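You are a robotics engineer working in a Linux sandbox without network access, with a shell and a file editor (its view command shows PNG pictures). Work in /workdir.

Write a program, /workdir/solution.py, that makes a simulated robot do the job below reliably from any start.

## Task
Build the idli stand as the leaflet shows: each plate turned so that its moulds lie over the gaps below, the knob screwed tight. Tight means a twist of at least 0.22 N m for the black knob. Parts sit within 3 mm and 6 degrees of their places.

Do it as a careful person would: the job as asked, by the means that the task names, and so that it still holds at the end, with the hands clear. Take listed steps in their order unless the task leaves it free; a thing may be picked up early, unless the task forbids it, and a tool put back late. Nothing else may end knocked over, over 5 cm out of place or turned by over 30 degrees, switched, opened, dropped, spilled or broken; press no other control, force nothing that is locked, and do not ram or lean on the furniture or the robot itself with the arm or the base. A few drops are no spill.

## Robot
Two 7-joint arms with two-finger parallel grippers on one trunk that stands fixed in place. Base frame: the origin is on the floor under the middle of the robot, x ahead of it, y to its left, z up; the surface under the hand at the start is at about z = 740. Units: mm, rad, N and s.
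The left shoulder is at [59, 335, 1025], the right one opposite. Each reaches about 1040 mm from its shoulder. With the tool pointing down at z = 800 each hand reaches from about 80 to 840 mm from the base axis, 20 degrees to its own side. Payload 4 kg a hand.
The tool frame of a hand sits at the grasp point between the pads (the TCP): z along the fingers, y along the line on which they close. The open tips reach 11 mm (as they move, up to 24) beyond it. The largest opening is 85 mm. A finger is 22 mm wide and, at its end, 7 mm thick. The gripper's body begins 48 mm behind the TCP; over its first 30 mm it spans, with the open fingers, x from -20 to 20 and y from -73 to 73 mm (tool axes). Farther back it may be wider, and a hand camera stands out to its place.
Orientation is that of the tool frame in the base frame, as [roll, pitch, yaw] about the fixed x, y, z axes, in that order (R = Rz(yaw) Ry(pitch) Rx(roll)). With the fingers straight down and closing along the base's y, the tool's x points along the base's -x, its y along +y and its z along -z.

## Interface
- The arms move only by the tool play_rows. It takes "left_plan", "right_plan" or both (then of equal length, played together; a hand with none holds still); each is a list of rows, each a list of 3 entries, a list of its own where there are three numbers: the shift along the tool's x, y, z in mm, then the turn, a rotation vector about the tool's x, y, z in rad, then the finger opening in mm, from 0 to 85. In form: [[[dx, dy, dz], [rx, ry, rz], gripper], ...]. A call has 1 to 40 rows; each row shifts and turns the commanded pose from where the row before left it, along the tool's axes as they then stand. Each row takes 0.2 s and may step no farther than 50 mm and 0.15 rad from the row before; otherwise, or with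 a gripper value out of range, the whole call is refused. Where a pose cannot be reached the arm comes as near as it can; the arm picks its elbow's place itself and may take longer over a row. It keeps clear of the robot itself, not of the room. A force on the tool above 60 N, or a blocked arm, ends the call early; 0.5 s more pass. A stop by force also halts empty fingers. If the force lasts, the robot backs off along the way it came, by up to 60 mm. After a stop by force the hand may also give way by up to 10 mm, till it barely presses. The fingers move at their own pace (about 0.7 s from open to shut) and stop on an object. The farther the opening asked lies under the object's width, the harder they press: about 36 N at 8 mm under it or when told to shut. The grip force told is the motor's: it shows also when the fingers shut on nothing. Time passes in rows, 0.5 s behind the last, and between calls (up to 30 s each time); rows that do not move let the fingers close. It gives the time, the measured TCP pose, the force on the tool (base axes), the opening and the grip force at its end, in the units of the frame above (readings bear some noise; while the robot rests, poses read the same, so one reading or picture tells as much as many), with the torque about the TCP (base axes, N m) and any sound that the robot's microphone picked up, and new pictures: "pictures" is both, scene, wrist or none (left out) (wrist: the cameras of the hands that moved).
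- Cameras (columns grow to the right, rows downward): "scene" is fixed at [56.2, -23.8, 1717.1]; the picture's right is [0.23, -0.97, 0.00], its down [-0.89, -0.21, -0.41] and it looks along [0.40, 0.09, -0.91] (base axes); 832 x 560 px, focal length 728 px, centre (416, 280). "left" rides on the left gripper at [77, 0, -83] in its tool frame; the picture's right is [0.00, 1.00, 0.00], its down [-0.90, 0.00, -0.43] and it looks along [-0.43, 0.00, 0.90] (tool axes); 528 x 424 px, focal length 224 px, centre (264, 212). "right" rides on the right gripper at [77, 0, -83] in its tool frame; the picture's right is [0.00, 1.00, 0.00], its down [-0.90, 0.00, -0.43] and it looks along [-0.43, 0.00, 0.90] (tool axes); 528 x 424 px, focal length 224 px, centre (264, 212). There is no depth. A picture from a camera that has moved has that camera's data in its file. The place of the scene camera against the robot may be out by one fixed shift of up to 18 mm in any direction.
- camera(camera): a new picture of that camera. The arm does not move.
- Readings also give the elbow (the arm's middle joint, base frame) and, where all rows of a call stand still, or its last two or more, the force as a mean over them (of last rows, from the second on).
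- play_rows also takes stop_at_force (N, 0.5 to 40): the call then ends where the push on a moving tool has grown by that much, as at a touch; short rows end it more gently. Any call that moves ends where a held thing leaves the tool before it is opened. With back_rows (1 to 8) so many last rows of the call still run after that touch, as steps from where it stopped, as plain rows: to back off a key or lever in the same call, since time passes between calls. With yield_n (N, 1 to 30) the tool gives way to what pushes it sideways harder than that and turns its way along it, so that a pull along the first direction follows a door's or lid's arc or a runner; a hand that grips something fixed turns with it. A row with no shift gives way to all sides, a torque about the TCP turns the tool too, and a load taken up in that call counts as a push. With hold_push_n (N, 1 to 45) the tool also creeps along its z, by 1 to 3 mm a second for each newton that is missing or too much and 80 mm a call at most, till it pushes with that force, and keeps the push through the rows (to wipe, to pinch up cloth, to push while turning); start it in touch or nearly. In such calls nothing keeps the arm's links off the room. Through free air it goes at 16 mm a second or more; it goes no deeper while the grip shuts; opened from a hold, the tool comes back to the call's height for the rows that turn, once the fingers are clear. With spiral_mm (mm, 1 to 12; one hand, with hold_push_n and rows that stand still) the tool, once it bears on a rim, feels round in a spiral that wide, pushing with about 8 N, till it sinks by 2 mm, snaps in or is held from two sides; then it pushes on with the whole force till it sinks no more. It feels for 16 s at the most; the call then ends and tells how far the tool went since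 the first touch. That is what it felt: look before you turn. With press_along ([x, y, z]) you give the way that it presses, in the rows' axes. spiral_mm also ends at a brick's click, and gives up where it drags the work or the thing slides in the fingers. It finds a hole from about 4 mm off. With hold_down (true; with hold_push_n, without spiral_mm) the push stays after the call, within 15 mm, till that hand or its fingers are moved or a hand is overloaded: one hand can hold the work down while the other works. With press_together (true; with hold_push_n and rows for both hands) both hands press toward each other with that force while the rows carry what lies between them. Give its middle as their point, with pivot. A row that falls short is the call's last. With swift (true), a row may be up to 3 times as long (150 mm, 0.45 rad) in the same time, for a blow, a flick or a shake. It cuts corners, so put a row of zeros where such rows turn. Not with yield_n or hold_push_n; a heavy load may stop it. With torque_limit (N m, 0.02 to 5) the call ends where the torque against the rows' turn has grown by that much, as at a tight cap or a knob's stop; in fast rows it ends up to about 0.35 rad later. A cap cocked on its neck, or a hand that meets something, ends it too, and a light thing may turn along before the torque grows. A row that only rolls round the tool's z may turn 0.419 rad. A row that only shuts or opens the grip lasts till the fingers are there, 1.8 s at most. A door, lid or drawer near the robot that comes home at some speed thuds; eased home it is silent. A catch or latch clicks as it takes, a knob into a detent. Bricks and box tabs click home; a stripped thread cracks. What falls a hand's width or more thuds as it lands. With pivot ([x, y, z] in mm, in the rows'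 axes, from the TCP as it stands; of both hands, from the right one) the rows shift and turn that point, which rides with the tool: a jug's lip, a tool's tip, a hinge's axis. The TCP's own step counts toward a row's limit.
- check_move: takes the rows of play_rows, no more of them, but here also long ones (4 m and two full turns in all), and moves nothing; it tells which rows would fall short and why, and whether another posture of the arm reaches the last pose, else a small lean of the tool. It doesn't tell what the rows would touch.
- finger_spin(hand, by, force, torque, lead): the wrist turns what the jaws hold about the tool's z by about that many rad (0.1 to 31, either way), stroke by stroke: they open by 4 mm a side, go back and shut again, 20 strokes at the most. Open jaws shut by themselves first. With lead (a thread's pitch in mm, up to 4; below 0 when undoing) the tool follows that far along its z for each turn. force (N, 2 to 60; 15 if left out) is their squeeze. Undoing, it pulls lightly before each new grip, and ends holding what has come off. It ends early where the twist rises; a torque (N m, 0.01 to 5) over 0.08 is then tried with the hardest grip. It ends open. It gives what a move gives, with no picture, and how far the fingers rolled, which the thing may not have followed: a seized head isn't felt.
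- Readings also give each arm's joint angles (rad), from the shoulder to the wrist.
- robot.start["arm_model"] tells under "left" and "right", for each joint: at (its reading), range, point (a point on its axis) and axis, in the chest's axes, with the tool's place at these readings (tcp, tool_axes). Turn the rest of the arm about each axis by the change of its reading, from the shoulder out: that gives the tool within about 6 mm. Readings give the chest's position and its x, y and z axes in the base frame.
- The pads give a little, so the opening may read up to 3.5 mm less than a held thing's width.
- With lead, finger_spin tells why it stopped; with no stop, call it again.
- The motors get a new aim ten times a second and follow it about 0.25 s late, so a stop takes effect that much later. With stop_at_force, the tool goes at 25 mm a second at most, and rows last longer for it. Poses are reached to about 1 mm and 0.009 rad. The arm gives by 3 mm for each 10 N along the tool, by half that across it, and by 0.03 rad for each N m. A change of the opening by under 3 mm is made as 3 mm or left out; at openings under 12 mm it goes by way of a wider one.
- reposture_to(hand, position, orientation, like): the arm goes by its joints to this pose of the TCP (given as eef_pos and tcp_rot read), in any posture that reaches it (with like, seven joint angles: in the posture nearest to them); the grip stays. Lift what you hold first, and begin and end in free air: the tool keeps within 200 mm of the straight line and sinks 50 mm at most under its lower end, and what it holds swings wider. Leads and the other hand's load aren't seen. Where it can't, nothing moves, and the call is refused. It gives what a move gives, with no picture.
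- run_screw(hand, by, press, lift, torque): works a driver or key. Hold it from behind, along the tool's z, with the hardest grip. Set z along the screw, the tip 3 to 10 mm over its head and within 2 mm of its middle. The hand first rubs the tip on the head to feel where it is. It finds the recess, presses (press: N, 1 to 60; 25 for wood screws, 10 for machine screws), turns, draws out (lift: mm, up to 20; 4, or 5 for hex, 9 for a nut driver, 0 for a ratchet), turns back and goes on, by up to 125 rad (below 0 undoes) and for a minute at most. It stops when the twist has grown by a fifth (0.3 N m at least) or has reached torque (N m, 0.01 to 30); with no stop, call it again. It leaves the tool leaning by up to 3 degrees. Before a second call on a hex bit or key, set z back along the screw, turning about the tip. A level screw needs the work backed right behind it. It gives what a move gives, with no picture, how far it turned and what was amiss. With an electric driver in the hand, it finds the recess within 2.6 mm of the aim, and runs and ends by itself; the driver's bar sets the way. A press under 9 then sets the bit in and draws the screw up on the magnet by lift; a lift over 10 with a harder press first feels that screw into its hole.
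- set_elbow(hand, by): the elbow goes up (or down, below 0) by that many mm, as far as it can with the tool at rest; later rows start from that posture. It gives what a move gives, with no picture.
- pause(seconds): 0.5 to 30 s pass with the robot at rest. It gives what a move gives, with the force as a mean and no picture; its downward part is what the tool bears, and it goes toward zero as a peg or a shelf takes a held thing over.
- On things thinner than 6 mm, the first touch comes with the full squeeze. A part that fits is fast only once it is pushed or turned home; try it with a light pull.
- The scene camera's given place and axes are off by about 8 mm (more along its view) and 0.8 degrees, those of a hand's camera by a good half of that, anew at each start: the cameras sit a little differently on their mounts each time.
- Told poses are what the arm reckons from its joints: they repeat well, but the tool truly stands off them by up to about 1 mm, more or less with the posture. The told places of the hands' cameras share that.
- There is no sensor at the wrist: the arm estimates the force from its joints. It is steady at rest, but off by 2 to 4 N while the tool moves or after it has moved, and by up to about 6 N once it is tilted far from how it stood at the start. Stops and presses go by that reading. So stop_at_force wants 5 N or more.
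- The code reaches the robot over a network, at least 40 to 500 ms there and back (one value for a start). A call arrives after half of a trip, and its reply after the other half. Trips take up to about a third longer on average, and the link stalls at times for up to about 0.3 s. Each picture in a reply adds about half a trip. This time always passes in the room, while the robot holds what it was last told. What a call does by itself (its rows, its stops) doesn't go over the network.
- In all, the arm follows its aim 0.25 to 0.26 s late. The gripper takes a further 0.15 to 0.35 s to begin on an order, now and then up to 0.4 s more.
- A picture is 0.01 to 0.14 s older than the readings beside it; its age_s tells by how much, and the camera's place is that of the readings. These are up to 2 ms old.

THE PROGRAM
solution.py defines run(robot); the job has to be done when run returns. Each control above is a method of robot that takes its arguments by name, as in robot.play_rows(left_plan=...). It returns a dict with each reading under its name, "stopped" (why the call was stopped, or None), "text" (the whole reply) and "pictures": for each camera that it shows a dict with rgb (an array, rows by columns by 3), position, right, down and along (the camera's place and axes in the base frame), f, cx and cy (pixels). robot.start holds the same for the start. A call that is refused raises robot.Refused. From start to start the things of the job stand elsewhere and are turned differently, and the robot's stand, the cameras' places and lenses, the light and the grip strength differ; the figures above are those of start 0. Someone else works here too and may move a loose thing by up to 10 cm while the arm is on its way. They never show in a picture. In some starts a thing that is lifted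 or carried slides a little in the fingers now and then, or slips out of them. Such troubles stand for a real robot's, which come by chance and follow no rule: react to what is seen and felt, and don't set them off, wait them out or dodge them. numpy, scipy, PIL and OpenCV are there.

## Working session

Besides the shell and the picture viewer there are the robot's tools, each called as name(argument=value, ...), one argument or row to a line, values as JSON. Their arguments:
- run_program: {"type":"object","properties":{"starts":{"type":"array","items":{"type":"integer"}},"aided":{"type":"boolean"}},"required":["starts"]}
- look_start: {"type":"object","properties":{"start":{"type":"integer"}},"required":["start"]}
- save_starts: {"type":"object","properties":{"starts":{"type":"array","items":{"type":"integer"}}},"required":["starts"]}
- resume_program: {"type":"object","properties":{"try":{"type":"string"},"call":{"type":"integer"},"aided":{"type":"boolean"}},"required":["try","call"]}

Start 0 reads:
clock: 0.0
left_eef_pos: [511.6, 183.5, 1020.8]
left_tcp_rot: [3.141, 0.0, -3.142]
left_ft_force: [0.0, 0.0, 0.0]
left_ft_torque: [0.0, 0.0, 0.0]
left_finger_gap: 85.3
left_grasp_force: 0.0
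left_joint angles: [-0.14, 0.52, -0.747, 1.389, 0.354, 1.367, 2.529]
left_elbow: [262.9, 365.8, 1392.0]
right_eef_pos: [506.1, -196.8, 995.9]
right_tcp_rot: [3.138, 0.0, -3.14]
right_ft_force: [0.0, 0.0, 0.0]
right_ft_torque: [0.0, 0.0, 0.0]
right_finger_gap: 85.3
right_grasp_force: 0.1
right_joint angles: [-0.237, 0.555, -0.86, 1.475, 0.424, 1.307, 2.484]
right_elbow: [269.9, -389.0, 1384.9]
chest position: [-0.1, 0.1, 1024.7]
chest axes: [[1.0, 0.0, 0.0], [0.0, 1.0, 0.0], [0.0, 0.0, 1.0]]
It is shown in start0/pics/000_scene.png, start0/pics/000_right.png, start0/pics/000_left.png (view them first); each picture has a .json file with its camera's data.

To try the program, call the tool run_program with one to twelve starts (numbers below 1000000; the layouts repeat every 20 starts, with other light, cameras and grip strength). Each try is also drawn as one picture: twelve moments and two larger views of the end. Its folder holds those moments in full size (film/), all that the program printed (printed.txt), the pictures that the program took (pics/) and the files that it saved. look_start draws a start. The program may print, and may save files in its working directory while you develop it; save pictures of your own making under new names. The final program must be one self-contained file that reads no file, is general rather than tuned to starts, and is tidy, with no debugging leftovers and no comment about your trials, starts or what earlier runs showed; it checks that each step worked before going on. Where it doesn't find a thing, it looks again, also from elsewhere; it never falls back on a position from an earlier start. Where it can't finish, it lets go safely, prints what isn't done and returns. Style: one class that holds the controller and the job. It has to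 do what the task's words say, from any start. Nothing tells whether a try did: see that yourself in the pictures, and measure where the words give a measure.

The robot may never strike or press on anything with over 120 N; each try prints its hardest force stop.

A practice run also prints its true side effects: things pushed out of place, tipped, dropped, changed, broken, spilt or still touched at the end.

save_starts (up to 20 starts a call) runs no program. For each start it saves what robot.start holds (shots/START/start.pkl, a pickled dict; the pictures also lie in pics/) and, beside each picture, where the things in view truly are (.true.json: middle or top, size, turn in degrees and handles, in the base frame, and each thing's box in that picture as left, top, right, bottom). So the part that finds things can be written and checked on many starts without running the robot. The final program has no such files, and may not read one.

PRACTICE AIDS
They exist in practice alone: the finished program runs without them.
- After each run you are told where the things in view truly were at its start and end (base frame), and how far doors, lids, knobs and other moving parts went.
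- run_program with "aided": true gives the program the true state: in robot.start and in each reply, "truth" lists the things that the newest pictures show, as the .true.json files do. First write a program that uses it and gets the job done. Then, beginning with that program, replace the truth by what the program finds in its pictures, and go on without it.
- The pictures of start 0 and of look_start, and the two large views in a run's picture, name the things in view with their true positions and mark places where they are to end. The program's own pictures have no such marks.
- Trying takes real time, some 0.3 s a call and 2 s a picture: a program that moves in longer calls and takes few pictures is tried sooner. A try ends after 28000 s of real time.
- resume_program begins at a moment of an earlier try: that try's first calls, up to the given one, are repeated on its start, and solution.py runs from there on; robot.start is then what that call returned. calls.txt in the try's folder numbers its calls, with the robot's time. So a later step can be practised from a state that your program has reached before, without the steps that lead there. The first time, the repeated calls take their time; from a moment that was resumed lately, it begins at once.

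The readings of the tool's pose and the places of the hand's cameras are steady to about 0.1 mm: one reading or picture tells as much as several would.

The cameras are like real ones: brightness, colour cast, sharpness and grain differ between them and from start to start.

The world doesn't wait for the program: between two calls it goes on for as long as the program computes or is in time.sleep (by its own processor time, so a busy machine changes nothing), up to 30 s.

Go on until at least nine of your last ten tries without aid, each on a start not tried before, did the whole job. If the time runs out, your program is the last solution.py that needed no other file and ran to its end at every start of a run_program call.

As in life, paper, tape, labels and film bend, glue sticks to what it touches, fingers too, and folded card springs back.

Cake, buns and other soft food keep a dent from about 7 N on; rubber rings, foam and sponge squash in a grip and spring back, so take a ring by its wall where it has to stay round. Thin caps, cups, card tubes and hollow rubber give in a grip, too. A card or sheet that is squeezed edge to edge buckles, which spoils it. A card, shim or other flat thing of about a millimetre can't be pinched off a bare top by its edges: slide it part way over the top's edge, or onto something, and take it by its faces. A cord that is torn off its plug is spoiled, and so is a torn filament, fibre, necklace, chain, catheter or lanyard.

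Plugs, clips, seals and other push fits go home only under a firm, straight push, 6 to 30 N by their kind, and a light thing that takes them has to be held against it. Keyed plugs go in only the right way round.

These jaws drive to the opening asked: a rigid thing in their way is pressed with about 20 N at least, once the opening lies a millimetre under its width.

```bash
cd /workdir; ls -la . start0 start0/pics; cat start0/pics/*.json; nproc; python3 -V
```

```text
.:
total 16
drwxr-xr-x  4 agent agent 4096 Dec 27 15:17 .
drwxr-xr-x 22 root  root  4096 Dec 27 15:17 ..
drwxr-xr-x  2 agent agent 4096 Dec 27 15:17 pics
drwxr-xr-x  3 agent agent 4096 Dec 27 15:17 start0

start0:
total 12
drwxr-xr-x 3 agent agent 4096 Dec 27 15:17 .
drwxr-xr-x 4 agent agent 4096 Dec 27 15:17 ..
drwxr-xr-x 2 agent agent 4096 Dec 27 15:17 pics

start0/pics:
total 1432
drwxr-xr-x 2 agent agent   4096 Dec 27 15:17 .
drwxr-xr-x 3 agent agent   4096 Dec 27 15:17 ..
-rw-r--r-- 1 agent agent    193 Jan  1  1970 000_left.json
-rw-r--r-- 1 agent agent 339686 Jan  1  1970 000_left.png
-rw-r--r-- 1 agent agent    194 Jan  1  1970 000_right.json
-rw-r--r-- 1 agent agent 362988 Jan  1  1970 000_right.png
-rw-r--r-- 1 agent agent    195 Jan  1  1970 000_scene.json
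-rw-r--r-- 1 agent agent 740661 Jan  1  1970 000_scene.png
{"position": [433.9, 183.5, 1103.5], "right": [0.0008, 1.0, -0.0004], "down": [0.9024, -0.0006, 0.431], "along": [0.431, -0.0007, -0.9024], "f": 223.8, "cx": 264.0, "cy": 212.0, "age_s": 0.048}{"position": [429.5, -197.5, 1079.5], "right": [0.0004, 1.0, 0.0017], "down": [0.9033, -0.0011, 0.4291], "along": [0.4291, 0.0013, -0.9033], "f": 223.8, "cx": 264.0, "cy": 212.0, "age_s": 0.032}{"position": [56.2, -23.8, 1717.1], "right": [0.2283, -0.9736, 0.0], "down": [-0.8864, -0.2079, -0.4137], "along": [0.4028, 0.0945, -0.9104], "f": 727.9, "cx": 416.0, "cy": 280.0, "age_s": 0.021}2
Python 3.13.15
```

View /workdir/start0/pics/000_scene.png

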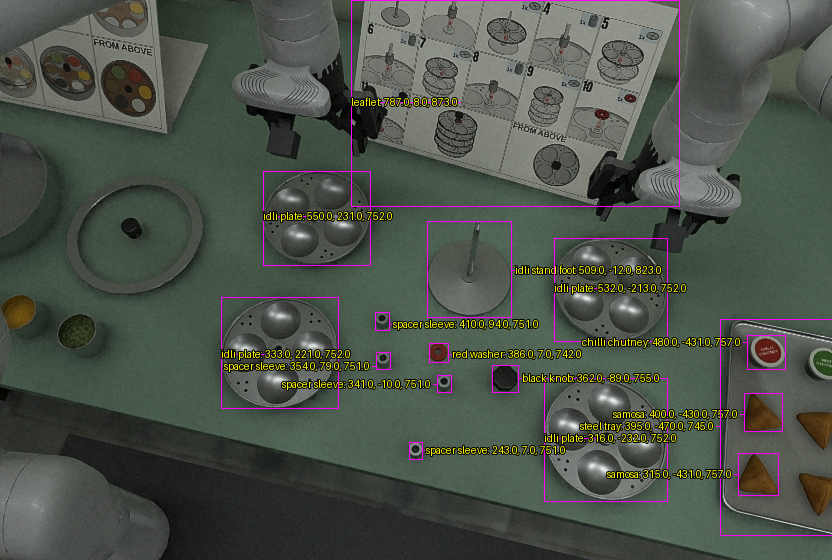

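View /workdir/start0/pics/000_right.png

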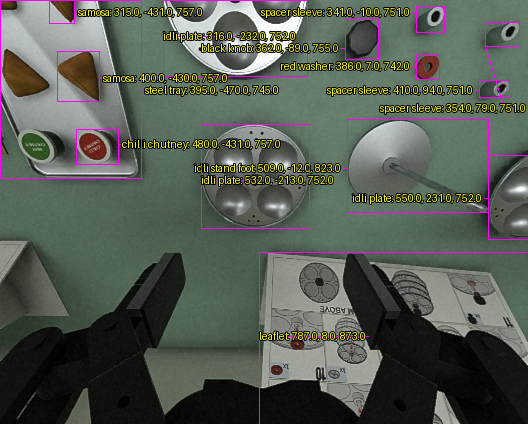

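View /workdir/start0/pics/000_left.png

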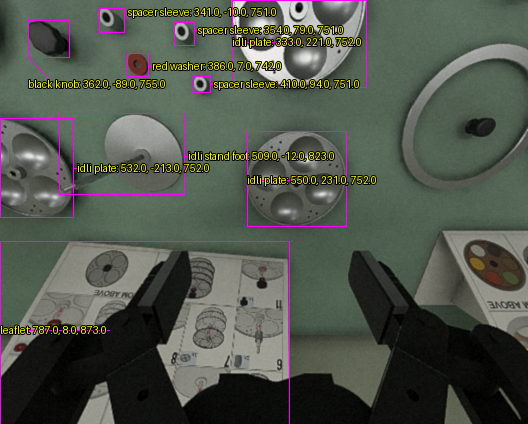

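save_starts(
  starts=[0,1,2,3,4,5,6,7,8,9,10,11,12,13,14,15,16,17,18,19],
)

```text
shots/0: start.pkl, pics/000_scene.true.json, pics/000_right.true.json, pics/000_left.true.json
shots/1: start.pkl, pics/000_scene.true.json, pics/000_right.true.json, pics/000_left.true.json
shots/2: start.pkl, pics/000_scene.true.json, pics/000_right.true.json, pics/000_left.true.json
shots/3: start.pkl, pics/000_scene.true.json, pics/000_right.true.json, pics/000_left.true.json
shots/4: start.pkl, pics/000_scene.true.json, pics/000_right.true.json, pics/000_left.true.json
shots/5: start.pkl, pics/000_scene.true.json, pics/000_right.true.json, pics/000_left.true.json
shots/6: start.pkl, pics/000_scene.true.json, pics/000_right.true.json, pics/000_left.true.json
shots/7: start.pkl, pics/000_scene.true.json, pics/000_right.true.json, pics/000_left.true.json
shots/8: start.pkl, pics/000_scene.true.json, pics/000_right.true.json, pics/000_left.true.json
shots/9: start.pkl, pics/000_scene.true.json, pics/000_right.true.json, pics/000_left.true.json
shots/10: start.pkl, pics/000_scene.true.json, pics/000_right.true.json, pics/000_left.true.json
shots/11: start.pkl, pics/000_scene.true.json, pics/000_right.true.json, pics/000_left.true.json
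shots/12: start.pkl, pics/000_scene.true.json, pics/000_right.true.json, pics/000_left.true.json
shots/13: start.pkl, pics/000_scene.true.json, pics/000_right.true.json, pics/000_left.true.json
shots/14: start.pkl, pics/000_scene.true.json, pics/000_right.true.json, pics/000_left.true.json
shots/15: start.pkl, pics/000_scene.true.json, pics/000_right.true.json, pics/000_left.true.json
shots/16: start.pkl, pics/000_scene.true.json, pics/000_right.true.json, pics/000_left.true.json
shots/17: start.pkl, pics/000_scene.true.json, pics/000_right.true.json, pics/000_left.true.json
shots/18: start.pkl, pics/000_scene.true.json, pics/000_right.true.json, pics/000_left.true.json
shots/19: start.pkl, pics/000_scene.true.json, pics/000_right.true.json, pics/000_left.true.json
```

```bash
cd /workdir; ls -R shots | head -40; ls pics | head; cat shots/0/pics/*.true.json 2>/dev/null | head -100
```

```text
shots:
0
1
10
11
12
13
14
15
16
17
18
19
2
3
4
5
6
7
8
9

shots/0:
pics
start.pkl

shots/0/pics:
000_left.json
000_left.png
000_left.true.json
000_right.json
000_right.png
000_right.true.json
000_scene.json
000_scene.png
000_scene.true.json

shots/1:
pics
start.pkl
{"time_s": 0.0, "things": [{"name": "idli stand foot", "centre": [509.0, -12.0, 823.0], "size": [124.0, 124.0, 167.0], "yaw": -93.0, "tilt": 0, "foot_top_z": [740.0, 907.0], "box": [59, 113, 184, 194]}, {"name": "spacer sleeve", "centre": [341.0, -10.0, 751.0], "size": [18.0, 18.0, 22.0], "yaw": 113.0, "tilt": 0, "foot_top_z": [740.0, 762.0], "box": [99, 8, 124, 32]}, {"name": "idli plate", "centre": [333.0, 221.0, 752.0], "size": [160.0, 160.0, 25.0], "yaw": 105.0, "tilt": 0, "foot_top_z": [740.0, 765.0], "box": [232, 0, 366, 87]}, {"name": "spacer sleeve", "centre": [354.0, 79.0, 751.0], "size": [18.0, 18.0, 22.0], "yaw":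 94.0, "tilt": 0, "foot_top_z": [740.0, 762.0], "box": [174, 22, 194, 45]}, {"name": "idli plate", "centre": [316.0, -232.0, 752.0], "size": [160.0, 160.0, 25.0], "yaw": -91.0, "tilt": 0, "foot_top_z": [740.0, 765.0]}, {"name": "spacer sleeve", "centre": [410.0, 94.0, 751.0], "size": [18.0, 18.0, 22.0], "yaw": -153.0, "tilt": 0, "foot_top_z": [740.0, 762.0], "box": [193, 76, 210, 92]}, {"name": "idli plate", "centre": [550.0, 231.0, 752.0], "size": [160.0, 160.0, 25.0], "yaw": 74.0, "tilt": 0, "foot_top_z": [740.0, 765.0], "box": [247, 131, 346, 226]}, {"name": "spacer sleeve", "centre": [243.0, 7.0, 751.0], "size": [18.0, 18.0, 22.0], "yaw": -111.0, "tilt": 0, "foot_top_z": [740.0, 762.0]}, {"name": "idli plate", "centre": [532.0, -213.0, 752.0], "size": [160.0, 160.0, 25.0], "yaw": 132.0, "tilt": 0, "foot_top_z": [740.0, 765.0], "box": [0, 118, 73, 217]}, {"name": "red washer", "centre": [386.0, 7.0, 742.0], "size": [26.0, 26.0, 5.0], "yaw": -23.0, "tilt": 0, "foot_top_z": [740.0, 745.0], "box": [127, 53, 148, 76]}, {"name": "black knob", "centre": [362.0, -89.0, 755.0], "size": [34.0, 34.0, 31.0], "yaw": 169.0, "tilt": 0, "foot_top_z": [740.0, 771.0], "box": [28, 20, 69, 57]}, {"name": "chilli chutney", "centre": [480.0, -431.0, 757.0], "size": [46.0, 46.0, 26.0], "yaw": -65.0, "tilt": 0, "foot_top_z": [744.0, 769.0]}, {"name": "samosa", "centre": [400.0, -430.0, 757.0], "size": [51.0, 51.0, 27.0], "yaw": 21.0, "tilt": 0, "foot_top_z": [744.0, 771.0]}, {"name": "leaflet", "centre": [787.0, 8.0, 873.0], "size": [420.0, 193.0, 265.0], "yaw": -96.0, "tilt": 0, "foot_top_z": [740.0, 1005.0], "box": [0, 241, 289, 424]}, {"name": "steel tray", "centre": [395.0, -470.0, 745.0], "size": [165.0, 270.0, 10.0], "yaw": 90.0, "tilt": 0, "foot_top_z": [740.0, 750.0]}, {"name": "samosa",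 "centre": [315.0, -431.0, 757.0], "size": [51.0, 51.0, 27.0], "yaw": 7.0, "tilt": 0, "foot_top_z": [744.0, 771.0]}]}{"time_s": 0.0, "things": [{"name": "idli stand foot", "centre": [509.0, -12.0, 823.0], "size": [124.0, 124.0, 167.0], "yaw": -93.0, "tilt": 0, "foot_top_z": [740.0, 907.0], "box": [347, 119, 488, 212]}, {"name": "spacer sleeve", "centre": [341.0, -10.0, 751.0], "size": [18.0, 18.0, 22.0], "yaw": 113.0, "tilt": 0, "foot_top_z": [740.0, 762.0], "box": [416, 6, 444, 32]}, {"name": "idli plate", "centre": [333.0, 221.0, 752.0], "size": [160.0, 160.0, 25.0], "yaw": 105.0, "tilt": 0, "foot_top_z": [740.0, 765.0]}, {"name": "spacer sleeve", "centre": [354.0, 79.0, 751.0], "size": [18.0, 18.0, 22.0], "yaw": 94.0, "tilt": 0, "foot_top_z": [740.0, 762.0], "box": [485, 22, 519, 46]}, {"name": "idli plate", "centre": [316.0, -232.0, 752.0], "size": [160.0, 160.0, 25.0], "yaw": -91.0, "tilt": 0, "foot_top_z": [740.0, 765.0], "box": [163, 0, 307, 76]}, {"name": "spacer sleeve", "centre": [410.0, 94.0, 751.0], "size": [18.0, 18.0, 22.0], "yaw": -153.0, "tilt": 0, "foot_top_z": [740.0, 762.0], "box": [479, 80, 509, 97]}, {"name": "idli plate", "centre": [550.0, 231.0, 752.0], "size": [160.0, 160.0, 25.0], "yaw": 74.0, "tilt": 0, "foot_top_z": [740.0, 765.0], "box": [488, 155, 528, 239]}, {"name": "spacer sleeve", "centre": [243.0, 7.0, 751.0], "size": [18.0, 18.0, 22.0], "yaw": -111.0, "tilt": 0, "foot_top_z": [740.0, 762.0]}, {"name": "idli plate", "centre": [532.0, -213.0, 752.0], "size": [160.0, 160.0, 25.0], "yaw": 132.0, "tilt": 0, "foot_top_z": [740.0, 765.0], "box": [201, 124, 309, 228]}, {"name": "red washer", "centre": [386.0, 7.0, 742.0], "size": [26.0, 26.0, 5.0], "yaw": -23.0, "tilt": 0, "foot_top_z": [740.0, 745.0], "box": [416, 55, 439, 79]}, {"name": "black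 knob", "centre": [362.0, -89.0, 755.0], "size": [34.0, 34.0, 31.0], "yaw": 169.0, "tilt": 0, "foot_top_z": [740.0, 771.0], "box": [345, 19, 378, 59]}, {"name": "chilli chutney", "centre": [480.0, -431.0, 757.0], "size": [46.0, 46.0, 26.0], "yaw": -65.0, "tilt": 0, "foot_top_z": [744.0, 769.0], "box": [76, 129, 118, 164]}, {"name": "samosa", "centre": [400.0, -430.0, 757.0], "size": [51.0, 51.0, 27.0], "yaw": 21.0, "tilt": 0, "foot_top_z": [744.0, 771.0], "box": [57, 51, 99, 101]}, {"name": "leaflet", "centre": [787.0, 8.0, 873.0], "size": [420.0, 193.0, 265.0], "yaw": -96.0, "tilt": 0, "foot_top_z": [740.0, 1005.0], "box": [259, 252, 528, 424]}, {"name": "steel tray", "centre": [395.0, -470.0, 745.0], "size": [165.0, 270.0, 10.0], "yaw": 90.0, "tilt": 0, "foot_top_z": [740.0, 750.0], "box": [0, 0, 141, 178]}, {"name": "samosa", "centre": [315.0, -431.0, 757.0], "size": [51.0, 51.0, 27.0], "yaw": 7.0, "tilt": 0, "foot_top_z": [744.0, 771.0], "box": [49, 0, 74, 23]}]}{"time_s": 0.0, "things": [{"name": "idli stand foot", "centre": [509.0, -12.0, 823.0], "size": [124.0, 124.0, 167.0], "yaw": -93.0, "tilt": 0, "foot_top_z": [740.0, 907.0], "box": [427, 221, 511, 317]}, {"name": "spacer sleeve", "centre": [341.0, -10.0, 751.0], "size": [18.0, 18.0, 22.0], "yaw": 113.0, "tilt": 0, "foot_top_z": [740.0, 762.0], "box": [437, 375, 451, 392]}, {"name": "idli plate", "centre": [333.0, 221.0, 752.0], "size": [160.0, 160.0, 25.0], "yaw": 105.0, "tilt": 0, "foot_top_z": [740.0, 765.0], "box": [221, 297, 338, 408]}, {"name": "spacer sleeve", "centre": [354.0, 79.0, 751.0], "size": [18.0, 18.0, 22.0], "yaw": 94.0, "tilt": 0, "foot_top_z": [740.0, 762.0], "box": [376, 352, 390, 369]}, {"name": "idli plate", "centre": [316.0, -232.0, 752.0], "size": [160.0, 160.0, 25.0], "yaw": -91.0, "tilt":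 0, "foot_top_z": [740.0, 765.0], "box": [544, 378, 667, 501]}, {"name": "spacer sleeve", "centre": [410.0, 94.0, 751.0], "size": [18.0, 18.0, 22.0], "yaw": -153.0, "tilt": 0, "foot_top_z": [740.0, 762.0], "box": [375, 312, 389, 330]}, {"name": "idli plate", "centre": [550.0, 231.0, 752.0], "size": [160.0, 160.0, 25.0], "yaw": 74.0, "tilt": 0, "foot_top_z": [740.0, 765.0], "box": [263, 171, 370, 265]}, {"name": "spacer sleeve", "centre": [243.0, 7.0, 751.0], "size": [18.0, 18.0, 22.0], "yaw": -111.0, "tilt": 0, "foot_top_z": [740.0, 762.0], "box": [409, 442, 422, 459]}, {"name": "idli plate", "centre": [532.0, -213.0, 752.0], "size": [160.0, 160.0, 25.0], "yaw": 132.0, "tilt": 0, "foot_top_z": [740.0, 765.0], "box": [554, 238, 667, 341]}, {"name": "red washer", "centre": [386.0, 7.0, 742.0], "size": [26.0, 26.0, 5.0], "yaw": -23.0, "tilt": 0, "foot_top_z": [740.0, 745.0], "box": [429, 343, 448, 362]}, {"name": "black knob", "centre": [362.0, -89.0, 755.0], "size": [34.0, 34.0, 31.0], "yaw": 169.0, "tilt": 0, "foot_top_z": [740.0, 771.0], "box": [492, 365, 518, 392]}, {"name": "chilli chutney", "centre": [480.0, -431.0, 757.0], "size": [46.0, 46.0, 26.0], "yaw": -65.0, "tilt": 0, "foot_top_z": [744.0, 769.0], "box": [747, 335, 785, 369]}, {"name": "samosa", "centre": [400.0, -430.0, 757.0], "size": [51.0, 51.0, 27.0], "yaw": 21.0, "tilt": 0, "foot_top_z": [744.0, 771.0], "box": [744, 393, 782, 431]}, {"name": "leaflet", "centre": [787.0, 8.0, 873.0], "size": [420.0, 193.0, 265.0], "yaw": -96.0, "tilt": 0, "foot_top_z": [740.0, 1005.0], "box": [351, 0, 679, 206]}, {"name": "steel tray", "centre": [395.0, -470.0, 745.0], "size": [165.0, 270.0, 10.0], "yaw": 90.0, "tilt": 0, "foot_top_z": [740.0, 750.0], "box": [720, 319, 832, 535]}, {"name": "samosa", "centre": [315.0, -431.0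, 757.0], "size": [51.0, 51.0, 27.0], "yaw": 7.0, "tilt": 0, "foot_top_z": [744.0, 771.0], "box": [738, 453, 778, 495]}]}
```

```bash
cd /workdir; mkdir -p dev; cat > dev/a.py <<'E'
import json,pickle,numpy as np
from PIL import Image
for s in range(20):
    t=json.load(open(f'shots/{s}/pics/000_scene.true.json'))['things']
    st=pickle.load(open(f'shots/{s}/start.pkl','rb'))
    print('==',s, st['left_eef_pos'],st['right_eef_pos'],st['chest position'] if 'chest position' in st else '', st['pictures']['scene']['position'], st['pictures']['scene']['f'], st['pictures']['left']['f'])
    for x in sorted(t,key=lambda x:x['name']):
        print('   ',x['name'],x['centre'],x['size'],x['yaw'],x['tilt'],x['foot_top_z'],'box' in x, [k for k in x if k not in('name','centre','size','yaw','tilt','foot_top_z','box')])
print(st.keys())
for k in st:
    if k!='pictures': print(k,st[k])
for g in range(5):
    im=Image.new('RGB',(1664,1120))
    for i in range(4):
        im.paste(Image.open(f'shots/{g*4+i}/pics/000_scene.png'),((i%2)*832,(i//2)*560))
    im.save(f'dev/sc{g}.png')
E
python3 dev/a.py > dev/a.txt; head -120 dev/a.txt; tail -30 dev/a.txt
```

```text
== 0 [511.6, 183.5, 1020.8] [506.1, -196.8, 995.9] [-0.1, 0.1, 1024.7] [  56.2  -23.8 1717.1] 727.9 223.8
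    black knob [362.0, -89.0, 755.0] [34.0, 34.0, 31.0] 169.0 0 [740.0, 771.0] True []
    chilli chutney [480.0, -431.0, 757.0] [46.0, 46.0, 26.0] -65.0 0 [744.0, 769.0] True []
    idli plate [333.0, 221.0, 752.0] [160.0, 160.0, 25.0] 105.0 0 [740.0, 765.0] True []
    idli plate [316.0, -232.0, 752.0] [160.0, 160.0, 25.0] -91.0 0 [740.0, 765.0] True []
    idli plate [550.0, 231.0, 752.0] [160.0, 160.0, 25.0] 74.0 0 [740.0, 765.0] True []
    idli plate [532.0, -213.0, 752.0] [160.0, 160.0, 25.0] 132.0 0 [740.0, 765.0] True []
    idli stand foot [509.0, -12.0, 823.0] [124.0, 124.0, 167.0] -93.0 0 [740.0, 907.0] True []
    leaflet [787.0, 8.0, 873.0] [420.0, 193.0, 265.0] -96.0 0 [740.0, 1005.0] True []
    red washer [386.0, 7.0, 742.0] [26.0, 26.0, 5.0] -23.0 0 [740.0, 745.0] True []
    samosa [400.0, -430.0, 757.0] [51.0, 51.0, 27.0] 21.0 0 [744.0, 771.0] True []
    samosa [315.0, -431.0, 757.0] [51.0, 51.0, 27.0] 7.0 0 [744.0, 771.0] True []
    spacer sleeve [341.0, -10.0, 751.0] [18.0, 18.0, 22.0] 113.0 0 [740.0, 762.0] True []
    spacer sleeve [354.0, 79.0, 751.0] [18.0, 18.0, 22.0] 94.0 0 [740.0, 762.0] True []
    spacer sleeve [410.0, 94.0, 751.0] [18.0, 18.0, 22.0] -153.0 0 [740.0, 762.0] True []
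    spacer sleeve [243.0, 7.0, 751.0] [18.0, 18.0, 22.0] -111.0 0 [740.0, 762.0] True []
    steel tray [395.0, -470.0, 745.0] [165.0, 270.0, 10.0] 90.0 0 [740.0, 750.0] True []
== 1 [510.7, 185.6, 1030.2] [510.3, -187.9, 1023.1] [0.2, 0.1, 1024.6] [   6.6  964.3 1506.7] 769.3 223.8
    black knob [258.0, 21.0, 755.0] [34.0, 34.0, 31.0] -99.0 0 [740.0, 771.0] True []
    chilli chutney [480.0, -431.0, 757.0] [46.0, 46.0, 26.0] -65.0 0 [744.0, 769.0] True []
    idli plate [327.0, 192.0, 752.0] [160.0, 160.0, 25.0] 108.0 0 [740.0, 765.0] True []
    idli plate [344.0, -240.0, 752.0] [160.0, 160.0, 25.0] 162.0 0 [740.0, 765.0] True []
    idli plate [556.0, 209.0, 752.0] [160.0, 160.0, 25.0] 82.0 0 [740.0, 765.0] True []
    idli plate [541.0, -217.0, 752.0] [160.0, 160.0, 25.0] 123.0 0 [740.0, 765.0] True []
    idli stand foot [416.0, -2.0, 823.0] [124.0, 124.0, 167.0] -83.0 0 [740.0, 907.0] True []
    leaflet [786.0, 25.0, 873.0] [420.0, 193.0, 265.0] -94.0 0 [740.0, 1005.0] True []
    red washer [557.0, -32.0, 742.0] [26.0, 26.0, 5.0] 106.0 0 [740.0, 745.0] True []
    samosa [400.0, -430.0, 757.0] [51.0, 51.0, 27.0] 21.0 0 [744.0, 771.0] False []
    samosa [316.0, -430.0, 757.0] [51.0, 51.0, 27.0] 7.0 0 [744.0, 771.0] False []
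    spacer sleeve [306.0, 53.0, 751.0] [18.0, 18.0, 22.0] 18.0 0 [740.0, 762.0] True []
    spacer sleeve [537.0, 85.0, 751.0] [18.0, 18.0, 22.0] 164.0 0 [740.0, 762.0] True []
    spacer sleeve [624.0, 28.0, 751.0] [18.0, 18.0, 22.0] 119.0 0 [740.0, 762.0] True []
    spacer sleeve [297.0, -56.0, 751.0] [18.0, 18.0, 22.0] -173.0 0 [740.0, 762.0] True []
    steel tray [395.0, -470.0, 745.0] [165.0, 270.0, 10.0] 90.0 0 [740.0, 750.0] True []
== 2 [494.2, 226.3, 1049.5] [515.0, -283.3, 992.1] [0.0, 0.1, 1024.8] [ 146.2  -88.  1763.5] 769.3 223.8
    black knob [570.0, 78.0, 755.0] [34.0, 34.0, 31.0] 143.0 0 [740.0, 771.0] True []
    chilli chutney [530.0, -481.0, 757.0] [46.0, 46.0, 26.0] -65.0 0 [744.0, 769.0] True []
    idli plate [383.0, 199.0, 752.0] [160.0, 160.0, 25.0] -166.0 0 [740.0, 765.0] True []
    idli plate [370.0, -251.0, 752.0] [160.0, 160.0, 25.0] 93.0 0 [740.0, 765.0] True []
    idli plate [598.0, 236.0, 752.0] [160.0, 160.0, 25.0] 90.0 0 [740.0, 765.0] True []
    idli plate [588.0, -276.0, 752.0] [160.0, 160.0, 25.0] 122.0 0 [740.0, 765.0] True []
    idli stand foot [508.0, -45.0, 823.0] [124.0, 124.0, 167.0] 90.0 0 [740.0, 907.0] True []
    mint chutney [530.0, -559.0, 757.0] [46.0, 46.0, 26.0] -90.0 0 [744.0, 769.0] True []
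    red washer [455.0, 69.0, 742.0] [26.0, 26.0, 5.0] 121.0 0 [740.0, 745.0] True []
    samosa [450.0, -480.0, 757.0] [51.0, 51.0, 27.0] 21.0 0 [744.0, 771.0] True []
    samosa [365.0, -481.0, 757.0] [51.0, 51.0, 27.0] 7.0 0 [744.0, 771.0] True []
    spacer sleeve [312.0, -34.0, 751.0] [18.0, 18.0, 22.0] -82.0 0 [740.0, 762.0] True []
    spacer sleeve [404.0, -117.0, 751.0] [18.0, 18.0, 22.0] -31.0 0 [740.0, 762.0] True []
    spacer sleeve [514.0, 62.0, 751.0] [18.0, 18.0, 22.0] 71.0 0 [740.0, 762.0] True []
    spacer sleeve [275.0, -81.0, 751.0] [18.0, 18.0, 22.0] 160.0 0 [740.0, 762.0] True []
    steel tray [445.0, -520.0, 745.0] [165.0, 270.0, 10.0] 90.0 0 [740.0, 750.0] True []
== 3 [557.5, 386.5, 1023.7] [433.5, -155.3, 1054.1] [0.1, -0.2, 1024.8] [ 205.3  703.3 1499.3] 577.3 223.8
    black knob [349.0, -11.0, 755.0] [34.0, 34.0, 31.0] 14.0 0 [740.0, 771.0] True []
    chilli chutney [530.0, -331.0, 757.0] [46.0, 46.0, 26.0] -65.0 0 [744.0, 769.0] True []
    idli plate [383.0, 326.0, 752.0] [160.0, 160.0, 25.0] 108.0 0 [740.0, 765.0] True []
    idli plate [355.0, -138.0, 752.0] [160.0, 160.0, 25.0] -3.0 0 [740.0, 765.0] True []
    idli plate [599.0, 277.0, 752.0] [160.0, 160.0, 25.0] 96.0 0 [740.0, 765.0] True []
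    idli plate [581.0, -145.0, 752.0] [160.0, 160.0, 25.0] 120.0 0 [740.0, 765.0] True []
    idli stand foot [475.0, 96.0, 823.0] [124.0, 124.0, 167.0] 90.0 0 [740.0, 907.0] True []
    red washer [359.0, 94.0, 742.0] [26.0, 26.0, 5.0] -2.0 0 [740.0, 745.0] True []
    samosa [450.0, -330.0, 757.0] [51.0, 51.0, 27.0] 21.0 0 [744.0, 771.0] True []
    samosa [365.0, -331.0, 757.0] [51.0, 51.0, 27.0] 7.0 0 [744.0, 771.0] True []
    spacer sleeve [365.0, 41.0, 751.0] [18.0, 18.0, 22.0] 158.0 0 [740.0, 762.0] True []
    spacer sleeve [282.0, 106.0, 751.0] [18.0, 18.0, 22.0] -98.0 0 [740.0, 762.0] True []
    spacer sleeve [594.0, 94.0, 751.0] [18.0, 18.0, 22.0] 60.0 0 [740.0, 762.0] True []
    spacer sleeve [291.0, 49.0, 751.0] [18.0, 18.0, 22.0] -140.0 0 [740.0, 762.0] True []
    spice tin lid [515.0, 590.0, 756.0] [201.0, 201.0, 33.0] 90.0 0 [740.0, 773.0] True []
    steel tray [445.0, -370.0, 745.0] [165.0, 270.0, 10.0] 90.0 0 [740.0, 750.0] True []
== 4 [431.6, 160.6, 1085.8] [515.6, -172.3, 1033.8] [0.0, -0.0, 1024.9] [  32.3  937.1 1602.7] 769.3 223.8
    black knob [315.0, -43.0, 755.0] [34.0, 34.0, 31.0] -66.0 0 [740.0, 771.0] True []
    chilli chutney [480.0, -431.0, 757.0] [46.0, 46.0, 26.0] -65.0 0 [744.0, 769.0] True []
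    idli plate [319.0, 229.0, 752.0] [160.0, 160.0, 25.0] -2.0 0 [740.0, 765.0] True []
    idli plate [344.0, -213.0, 752.0] [160.0, 160.0, 25.0] 164.0 0 [740.0, 765.0] True []
    idli plate [530.0, 207.0, 752.0] [160.0, 160.0, 25.0] 84.0 0 [740.0, 765.0] True []
    idli plate [540.0, -186.0, 752.0] [160.0, 160.0, 25.0] 138.0 0 [740.0, 765.0] True []
    idli stand foot [441.0, 17.0, 823.0] [124.0, 124.0, 167.0] 88.0 0 [740.0, 907.0] True []
    leaflet [778.0, -57.0, 873.0] [420.0, 193.0, 265.0] -91.0 0 [740.0, 1005.0] True []
    red washer [239.0, 36.0, 742.0] [26.0, 26.0, 5.0] -161.0 0 [740.0, 745.0] True []
    samosa [400.0, -430.0, 757.0] [51.0, 51.0, 27.0] 21.0 0 [744.0, 771.0] True []
    samosa [315.0, -431.0, 757.0] [51.0, 51.0, 27.0] 7.0 0 [744.0, 771.0] False []
    spacer sleeve [294.0, 43.0, 751.0] [18.0, 18.0, 22.0] 48.0 0 [740.0, 762.0] True []
    spacer sleeve [582.0, -17.0, 751.0] [18.0, 18.0, 22.0] -72.0 0 [740.0, 762.0] True []
    spacer sleeve [336.0, 115.0, 751.0] [18.0, 18.0, 22.0] 171.0 0 [740.0, 762.0] True []
    spacer sleeve [384.0, 110.0, 751.0] [18.0, 18.0, 22.0] 104.0 0 [740.0, 762.0] True []
    steel tray [395.0, -470.0, 745.0] [165.0, 270.0, 10.0] 90.0 0 [740.0, 750.0] True []
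== 5 [497.1, 219.4, 1004.1] [507.5, -193.9, 1050.0] [0.0, 0.0, 1024.8] [ 221.8  -43.9 1773.2] 720.3 223.8
    black knob [323.0, -25.0, 755.0] [34.0, 34.0, 31.0] -171.0 0 [740.0, 771.0] True []
    chilli chutney [480.0, -431.0, 757.0] [46.0, 46.0, 26.0] -65.0 0 [744.0, 769.0] True []
    fennel cup [290.0, 490.0, 761.0] [52.0, 52.0, 42.0] 170.0 0 [740.0, 782.0] True []
    idli plate [333.0, 205.0, 752.0] [160.0, 160.0, 25.0] 115.0 0 [740.0, 765.0] True []
    idli plate [357.0, -192.0, 752.0] [160.0, 160.0, 25.0] 147.0 0 [740.0, 765.0] True []
    idli plate [556.0, 211.0, 752.0] [160.0, 160.0, 25.0] 75.0 0 [740.0, 765.0] True []
    idli plate [540.0, -231.0, 752.0] [160.0, 160.0, 25.0] 121.0 0 [740.0, 765.0] True []
    idli stand foot [557.0, 25.0, 823.0] [124.0, 124.0, 167.0] -170.0 0 [740.0, 907.0] True []
    leaflet [783.0, 26.0, 873.0] [420.0, 193.0, 265.0] -86.0 0 [740.0, 1005.0] True []
    red washer [330.0, 47.0, 742.0] [26.0, 26.0, 5.0] 101.0 0 [740.0, 745.0] True []
    samosa [400.0, -430.0, 757.0] [51.0, 51.0, 27.0] 21.0 0 [744.0, 771.0] True []
    spacer sleeve [251.0, 29.0, 751.0] [18.0, 18.0, 22.0] 50.0 0 [740.0, 762.0] True []
    spacer sleeve [278.0, -26.0, 751.0] [18.0, 18.0, 22.0] -4.0 0 [740.0, 762.0] True []
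    spacer sleeve [449.0, 27.0, 751.0] [18.0, 18.0, 22.0] -78.0 0 [740.0, 762.0] True []
    spacer sleeve [403.0, -6.0, 751.0] [18.0, 18.0, 22.0] -58.0 0 [740.0, 762.0] True []
    spice tin lid [465.0, 490.0, 756.0] [201.0, 201.0, 33.0] 90.0 0 [740.0, 773.0] True []
== 6 [471.7, 269.8, 1038.9] [456.2, -57.2, 1019.5] [0.1, 0.1, 1024.8] [ 233.8   -5.3 1761.6] 676.5 223.8
    black knob [295.0, 69.0, 755.0] [34.0, 34.0, 31.0] -154.0 0 [740.0, 771.0] True []
    chilli chutney [480.0, -331.0, 757.0] [46.0, 46.0, 26.0] -65.0 0 [744.0, 769.0] False []
    idli plate [340.0, 300.0, 752.0] [160.0, 160.0, 25.0] 110.0 0 [740.0, 765.0] True []
    idli plate [339.0, -111.0, 752.0] [160.0, 160.0, 25.0] 154.0 0 [740.0, 765.0] True []
    idli plate [556.0, 292.0, 752.0] [160.0, 160.0, 25.0] 74.0 0 [740.0, 765.0] True []
    idli plate [540.0, -146.0, 752.0] [160.0, 160.0, 25.0] 116.0 0 [740.0, 765.0] True []
    idli stand foot [537.0, 108.0, 823.0] [124.0, 124.0, 167.0] 178.0 0 [740.0, 907.0] True []
    leaflet [793.0, 121.0, 873.0] [420.0, 193.0, 265.0] -83.0 0 [740.0, 1005.0] True []
    red washer [375.0, 33.0, 742.0] [26.0, 26.0, 5.0] -56.0 0 [740.0, 745.0] True []
    samosa [400.0, -330.0, 757.0] [51.0, 51.0, 27.0] 21.0 0 [744.0, 771.0] True []
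    samosa [315.0, -331.0, 757.0] [51.0, 51.0, 27.0] 7.0 0 [744.0, 771.0] True []
    spacer sleeve [321.0, 120.0, 751.0] [18.0, 18.0, 22.0] 163.0 0 [740.0, 762.0] True []
    spacer sleeve [430.0, 28.0, 751.0] [18.0, 18.0, 22.0] 63.0 0 [740.0, 762.0] True []
    spacer sleeve [223.0, 104.0, 751.0] [18.0, 18.0, 22.0] 54.0 0 [740.0, 762.0] True []
    spacer sleeve [369.0, 141.0, 751.0] [18.0, 18.0, 22.0] 175.0 0 [740.0, 762.0] True []
    steel tray [395.0, -370.0, 745.0] [165.0, 270.0, 10.0] 90.0 0 [740.0, 750.0] True []
== 7 [497.9, 217.9, 1005.9] [482.9, -250.4, 1011.4] [-0.0, 0.1, 1025.0] [  85.2   24.7 1720.6] 721.9 223.8
right_eef_pos: [439.9, -135.1, 1058.5]
right_tcp_rot: [-3.141, 0.0, 3.138]
right_ft_force: [0.0, 0.0, 0.0]
right_ft_torque: [0.0, 0.0, 0.0]
right_finger_gap: 85.1
right_grasp_force: 0.1
right_joint angles: [0.003, 0.358, -0.672, 1.463, 0.223, 1.4, 2.456]
right_elbow: [204.0, -336.0, 1419.9]
chest position: [0.2, -0.2, 1024.7]
chest axes: [[1.0, 0.0004, 0.0], [-0.0004, 1.0, 0.0], [0.0, 0.0, 1.0]]
clock 0.0
left_eef_pos [469.8, 273.2, 1055.6]
left_tcp_rot [3.141, 0.002, -3.14]
left_ft_force [0.0, 0.0, 0.0]
left_ft_torque [0.0, 0.0, 0.0]
left_finger_gap 85.1
left_grasp_force 0.1
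left_joint angles [-0.613, 0.482, -1.169, 1.504, 0.443, 1.447, 2.573]
left_elbow [209.1, 447.1, 1401.1]
right_eef_pos [439.9, -135.1, 1058.5]
right_tcp_rot [-3.141, 0.0, 3.138]
right_ft_force [0.0, 0.0, 0.0]
right_ft_torque [0.0, 0.0, 0.0]
right_finger_gap 85.1
right_grasp_force 0.1
right_joint angles [0.003, 0.358, -0.672, 1.463, 0.223, 1.4, 2.456]
right_elbow [204.0, -336.0, 1419.9]
chest position [0.2, -0.2, 1024.7]
chest axes [[1.0, 0.0004, 0.0], [-0.0004, 1.0, 0.0], [0.0, 0.0, 1.0]]
arm_model {'left': {'at': [-0.61313, 0.48119, -1.1685, 1.50447, 0.44349, 1.44723, 2.57262], 'range': [[-3.05433, 3.05433], [-2.19911, 2.19911], [-3.05433, 3.05433], [0.03491, 2.53073], [-3.05433, 3.05433], [-2.04204, 2.04204], [-3.05433, 3.05433]], 'point': [[60.0, 330.0, -128.4], [56.9, 334.4, 0.0], [132.9, 395.6, 186.5], [209.7, 446.6, 375.7], [381.2, 330.3, 353.0], [469.8, 273.6, 340.1], [469.8, 273.3, 172.6]], 'axis': [[0.0, 0.0, -1.0], [-0.5755, 0.8178, 0.0], [0.3784, 0.2663, 0.8865], [0.4418, 0.7896, -0.4258], [0.8367, -0.534, -0.1221], [0.538, 0.843, 0.0], [0.001, -0.0006, -1.0]], 'slides': [False, False, False, False, False, False, False], 'tcp': [470.0, 273.3, 30.6], 'tool_axes': [[-1.0, -0.0009, -0.001], [-0.0009, 1.0, -0.0006], [0.001, -0.0006, -1.0]]}, 'right': {'at': [0.00384, 0.35814, -0.67248, 1.46171, 0.2227, 1.39923, 2.45498], 'range': [[-3.05433, 3.05433], [-2.19911, 2.19911], [-3.05433, 3.05433], [0.03491, 2.53073], [-3.05433, 3.05433], [-2.04204, 2.04204], [-3.05433, 3.05433]], 'point': [[60.0, -330.0, -128.4], [60.0, -335.4, 0.0], [133.8, -341.5, 197.0], [203.8, -336.2, 395.4], [359.3, -201.5, 361.2], [440.1, -135.5, 343.2], [439.9, -135.2, 175.7]], 'axis': [[0.0, 0.0, 1.0], [-0.0039, 1.0, 0.0], [-0.3506, -0.0014, -0.9365], [-0.5865, 0.7799, 0.2184], [-0.7639, -0.6223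, 0.1707], [-0.6315, 0.7754, 0.0008], [0.0005, -0.0006, 1.0]], 'slides': [False, False, False, False, False, False, False], 'tcp': [439.9, -135.2, 33.7], 'tool_axes': [[-1.0, 0.0032, 0.0005], [0.0032, 1.0, 0.0006], [-0.0005, 0.0006, -1.0]]}}
```

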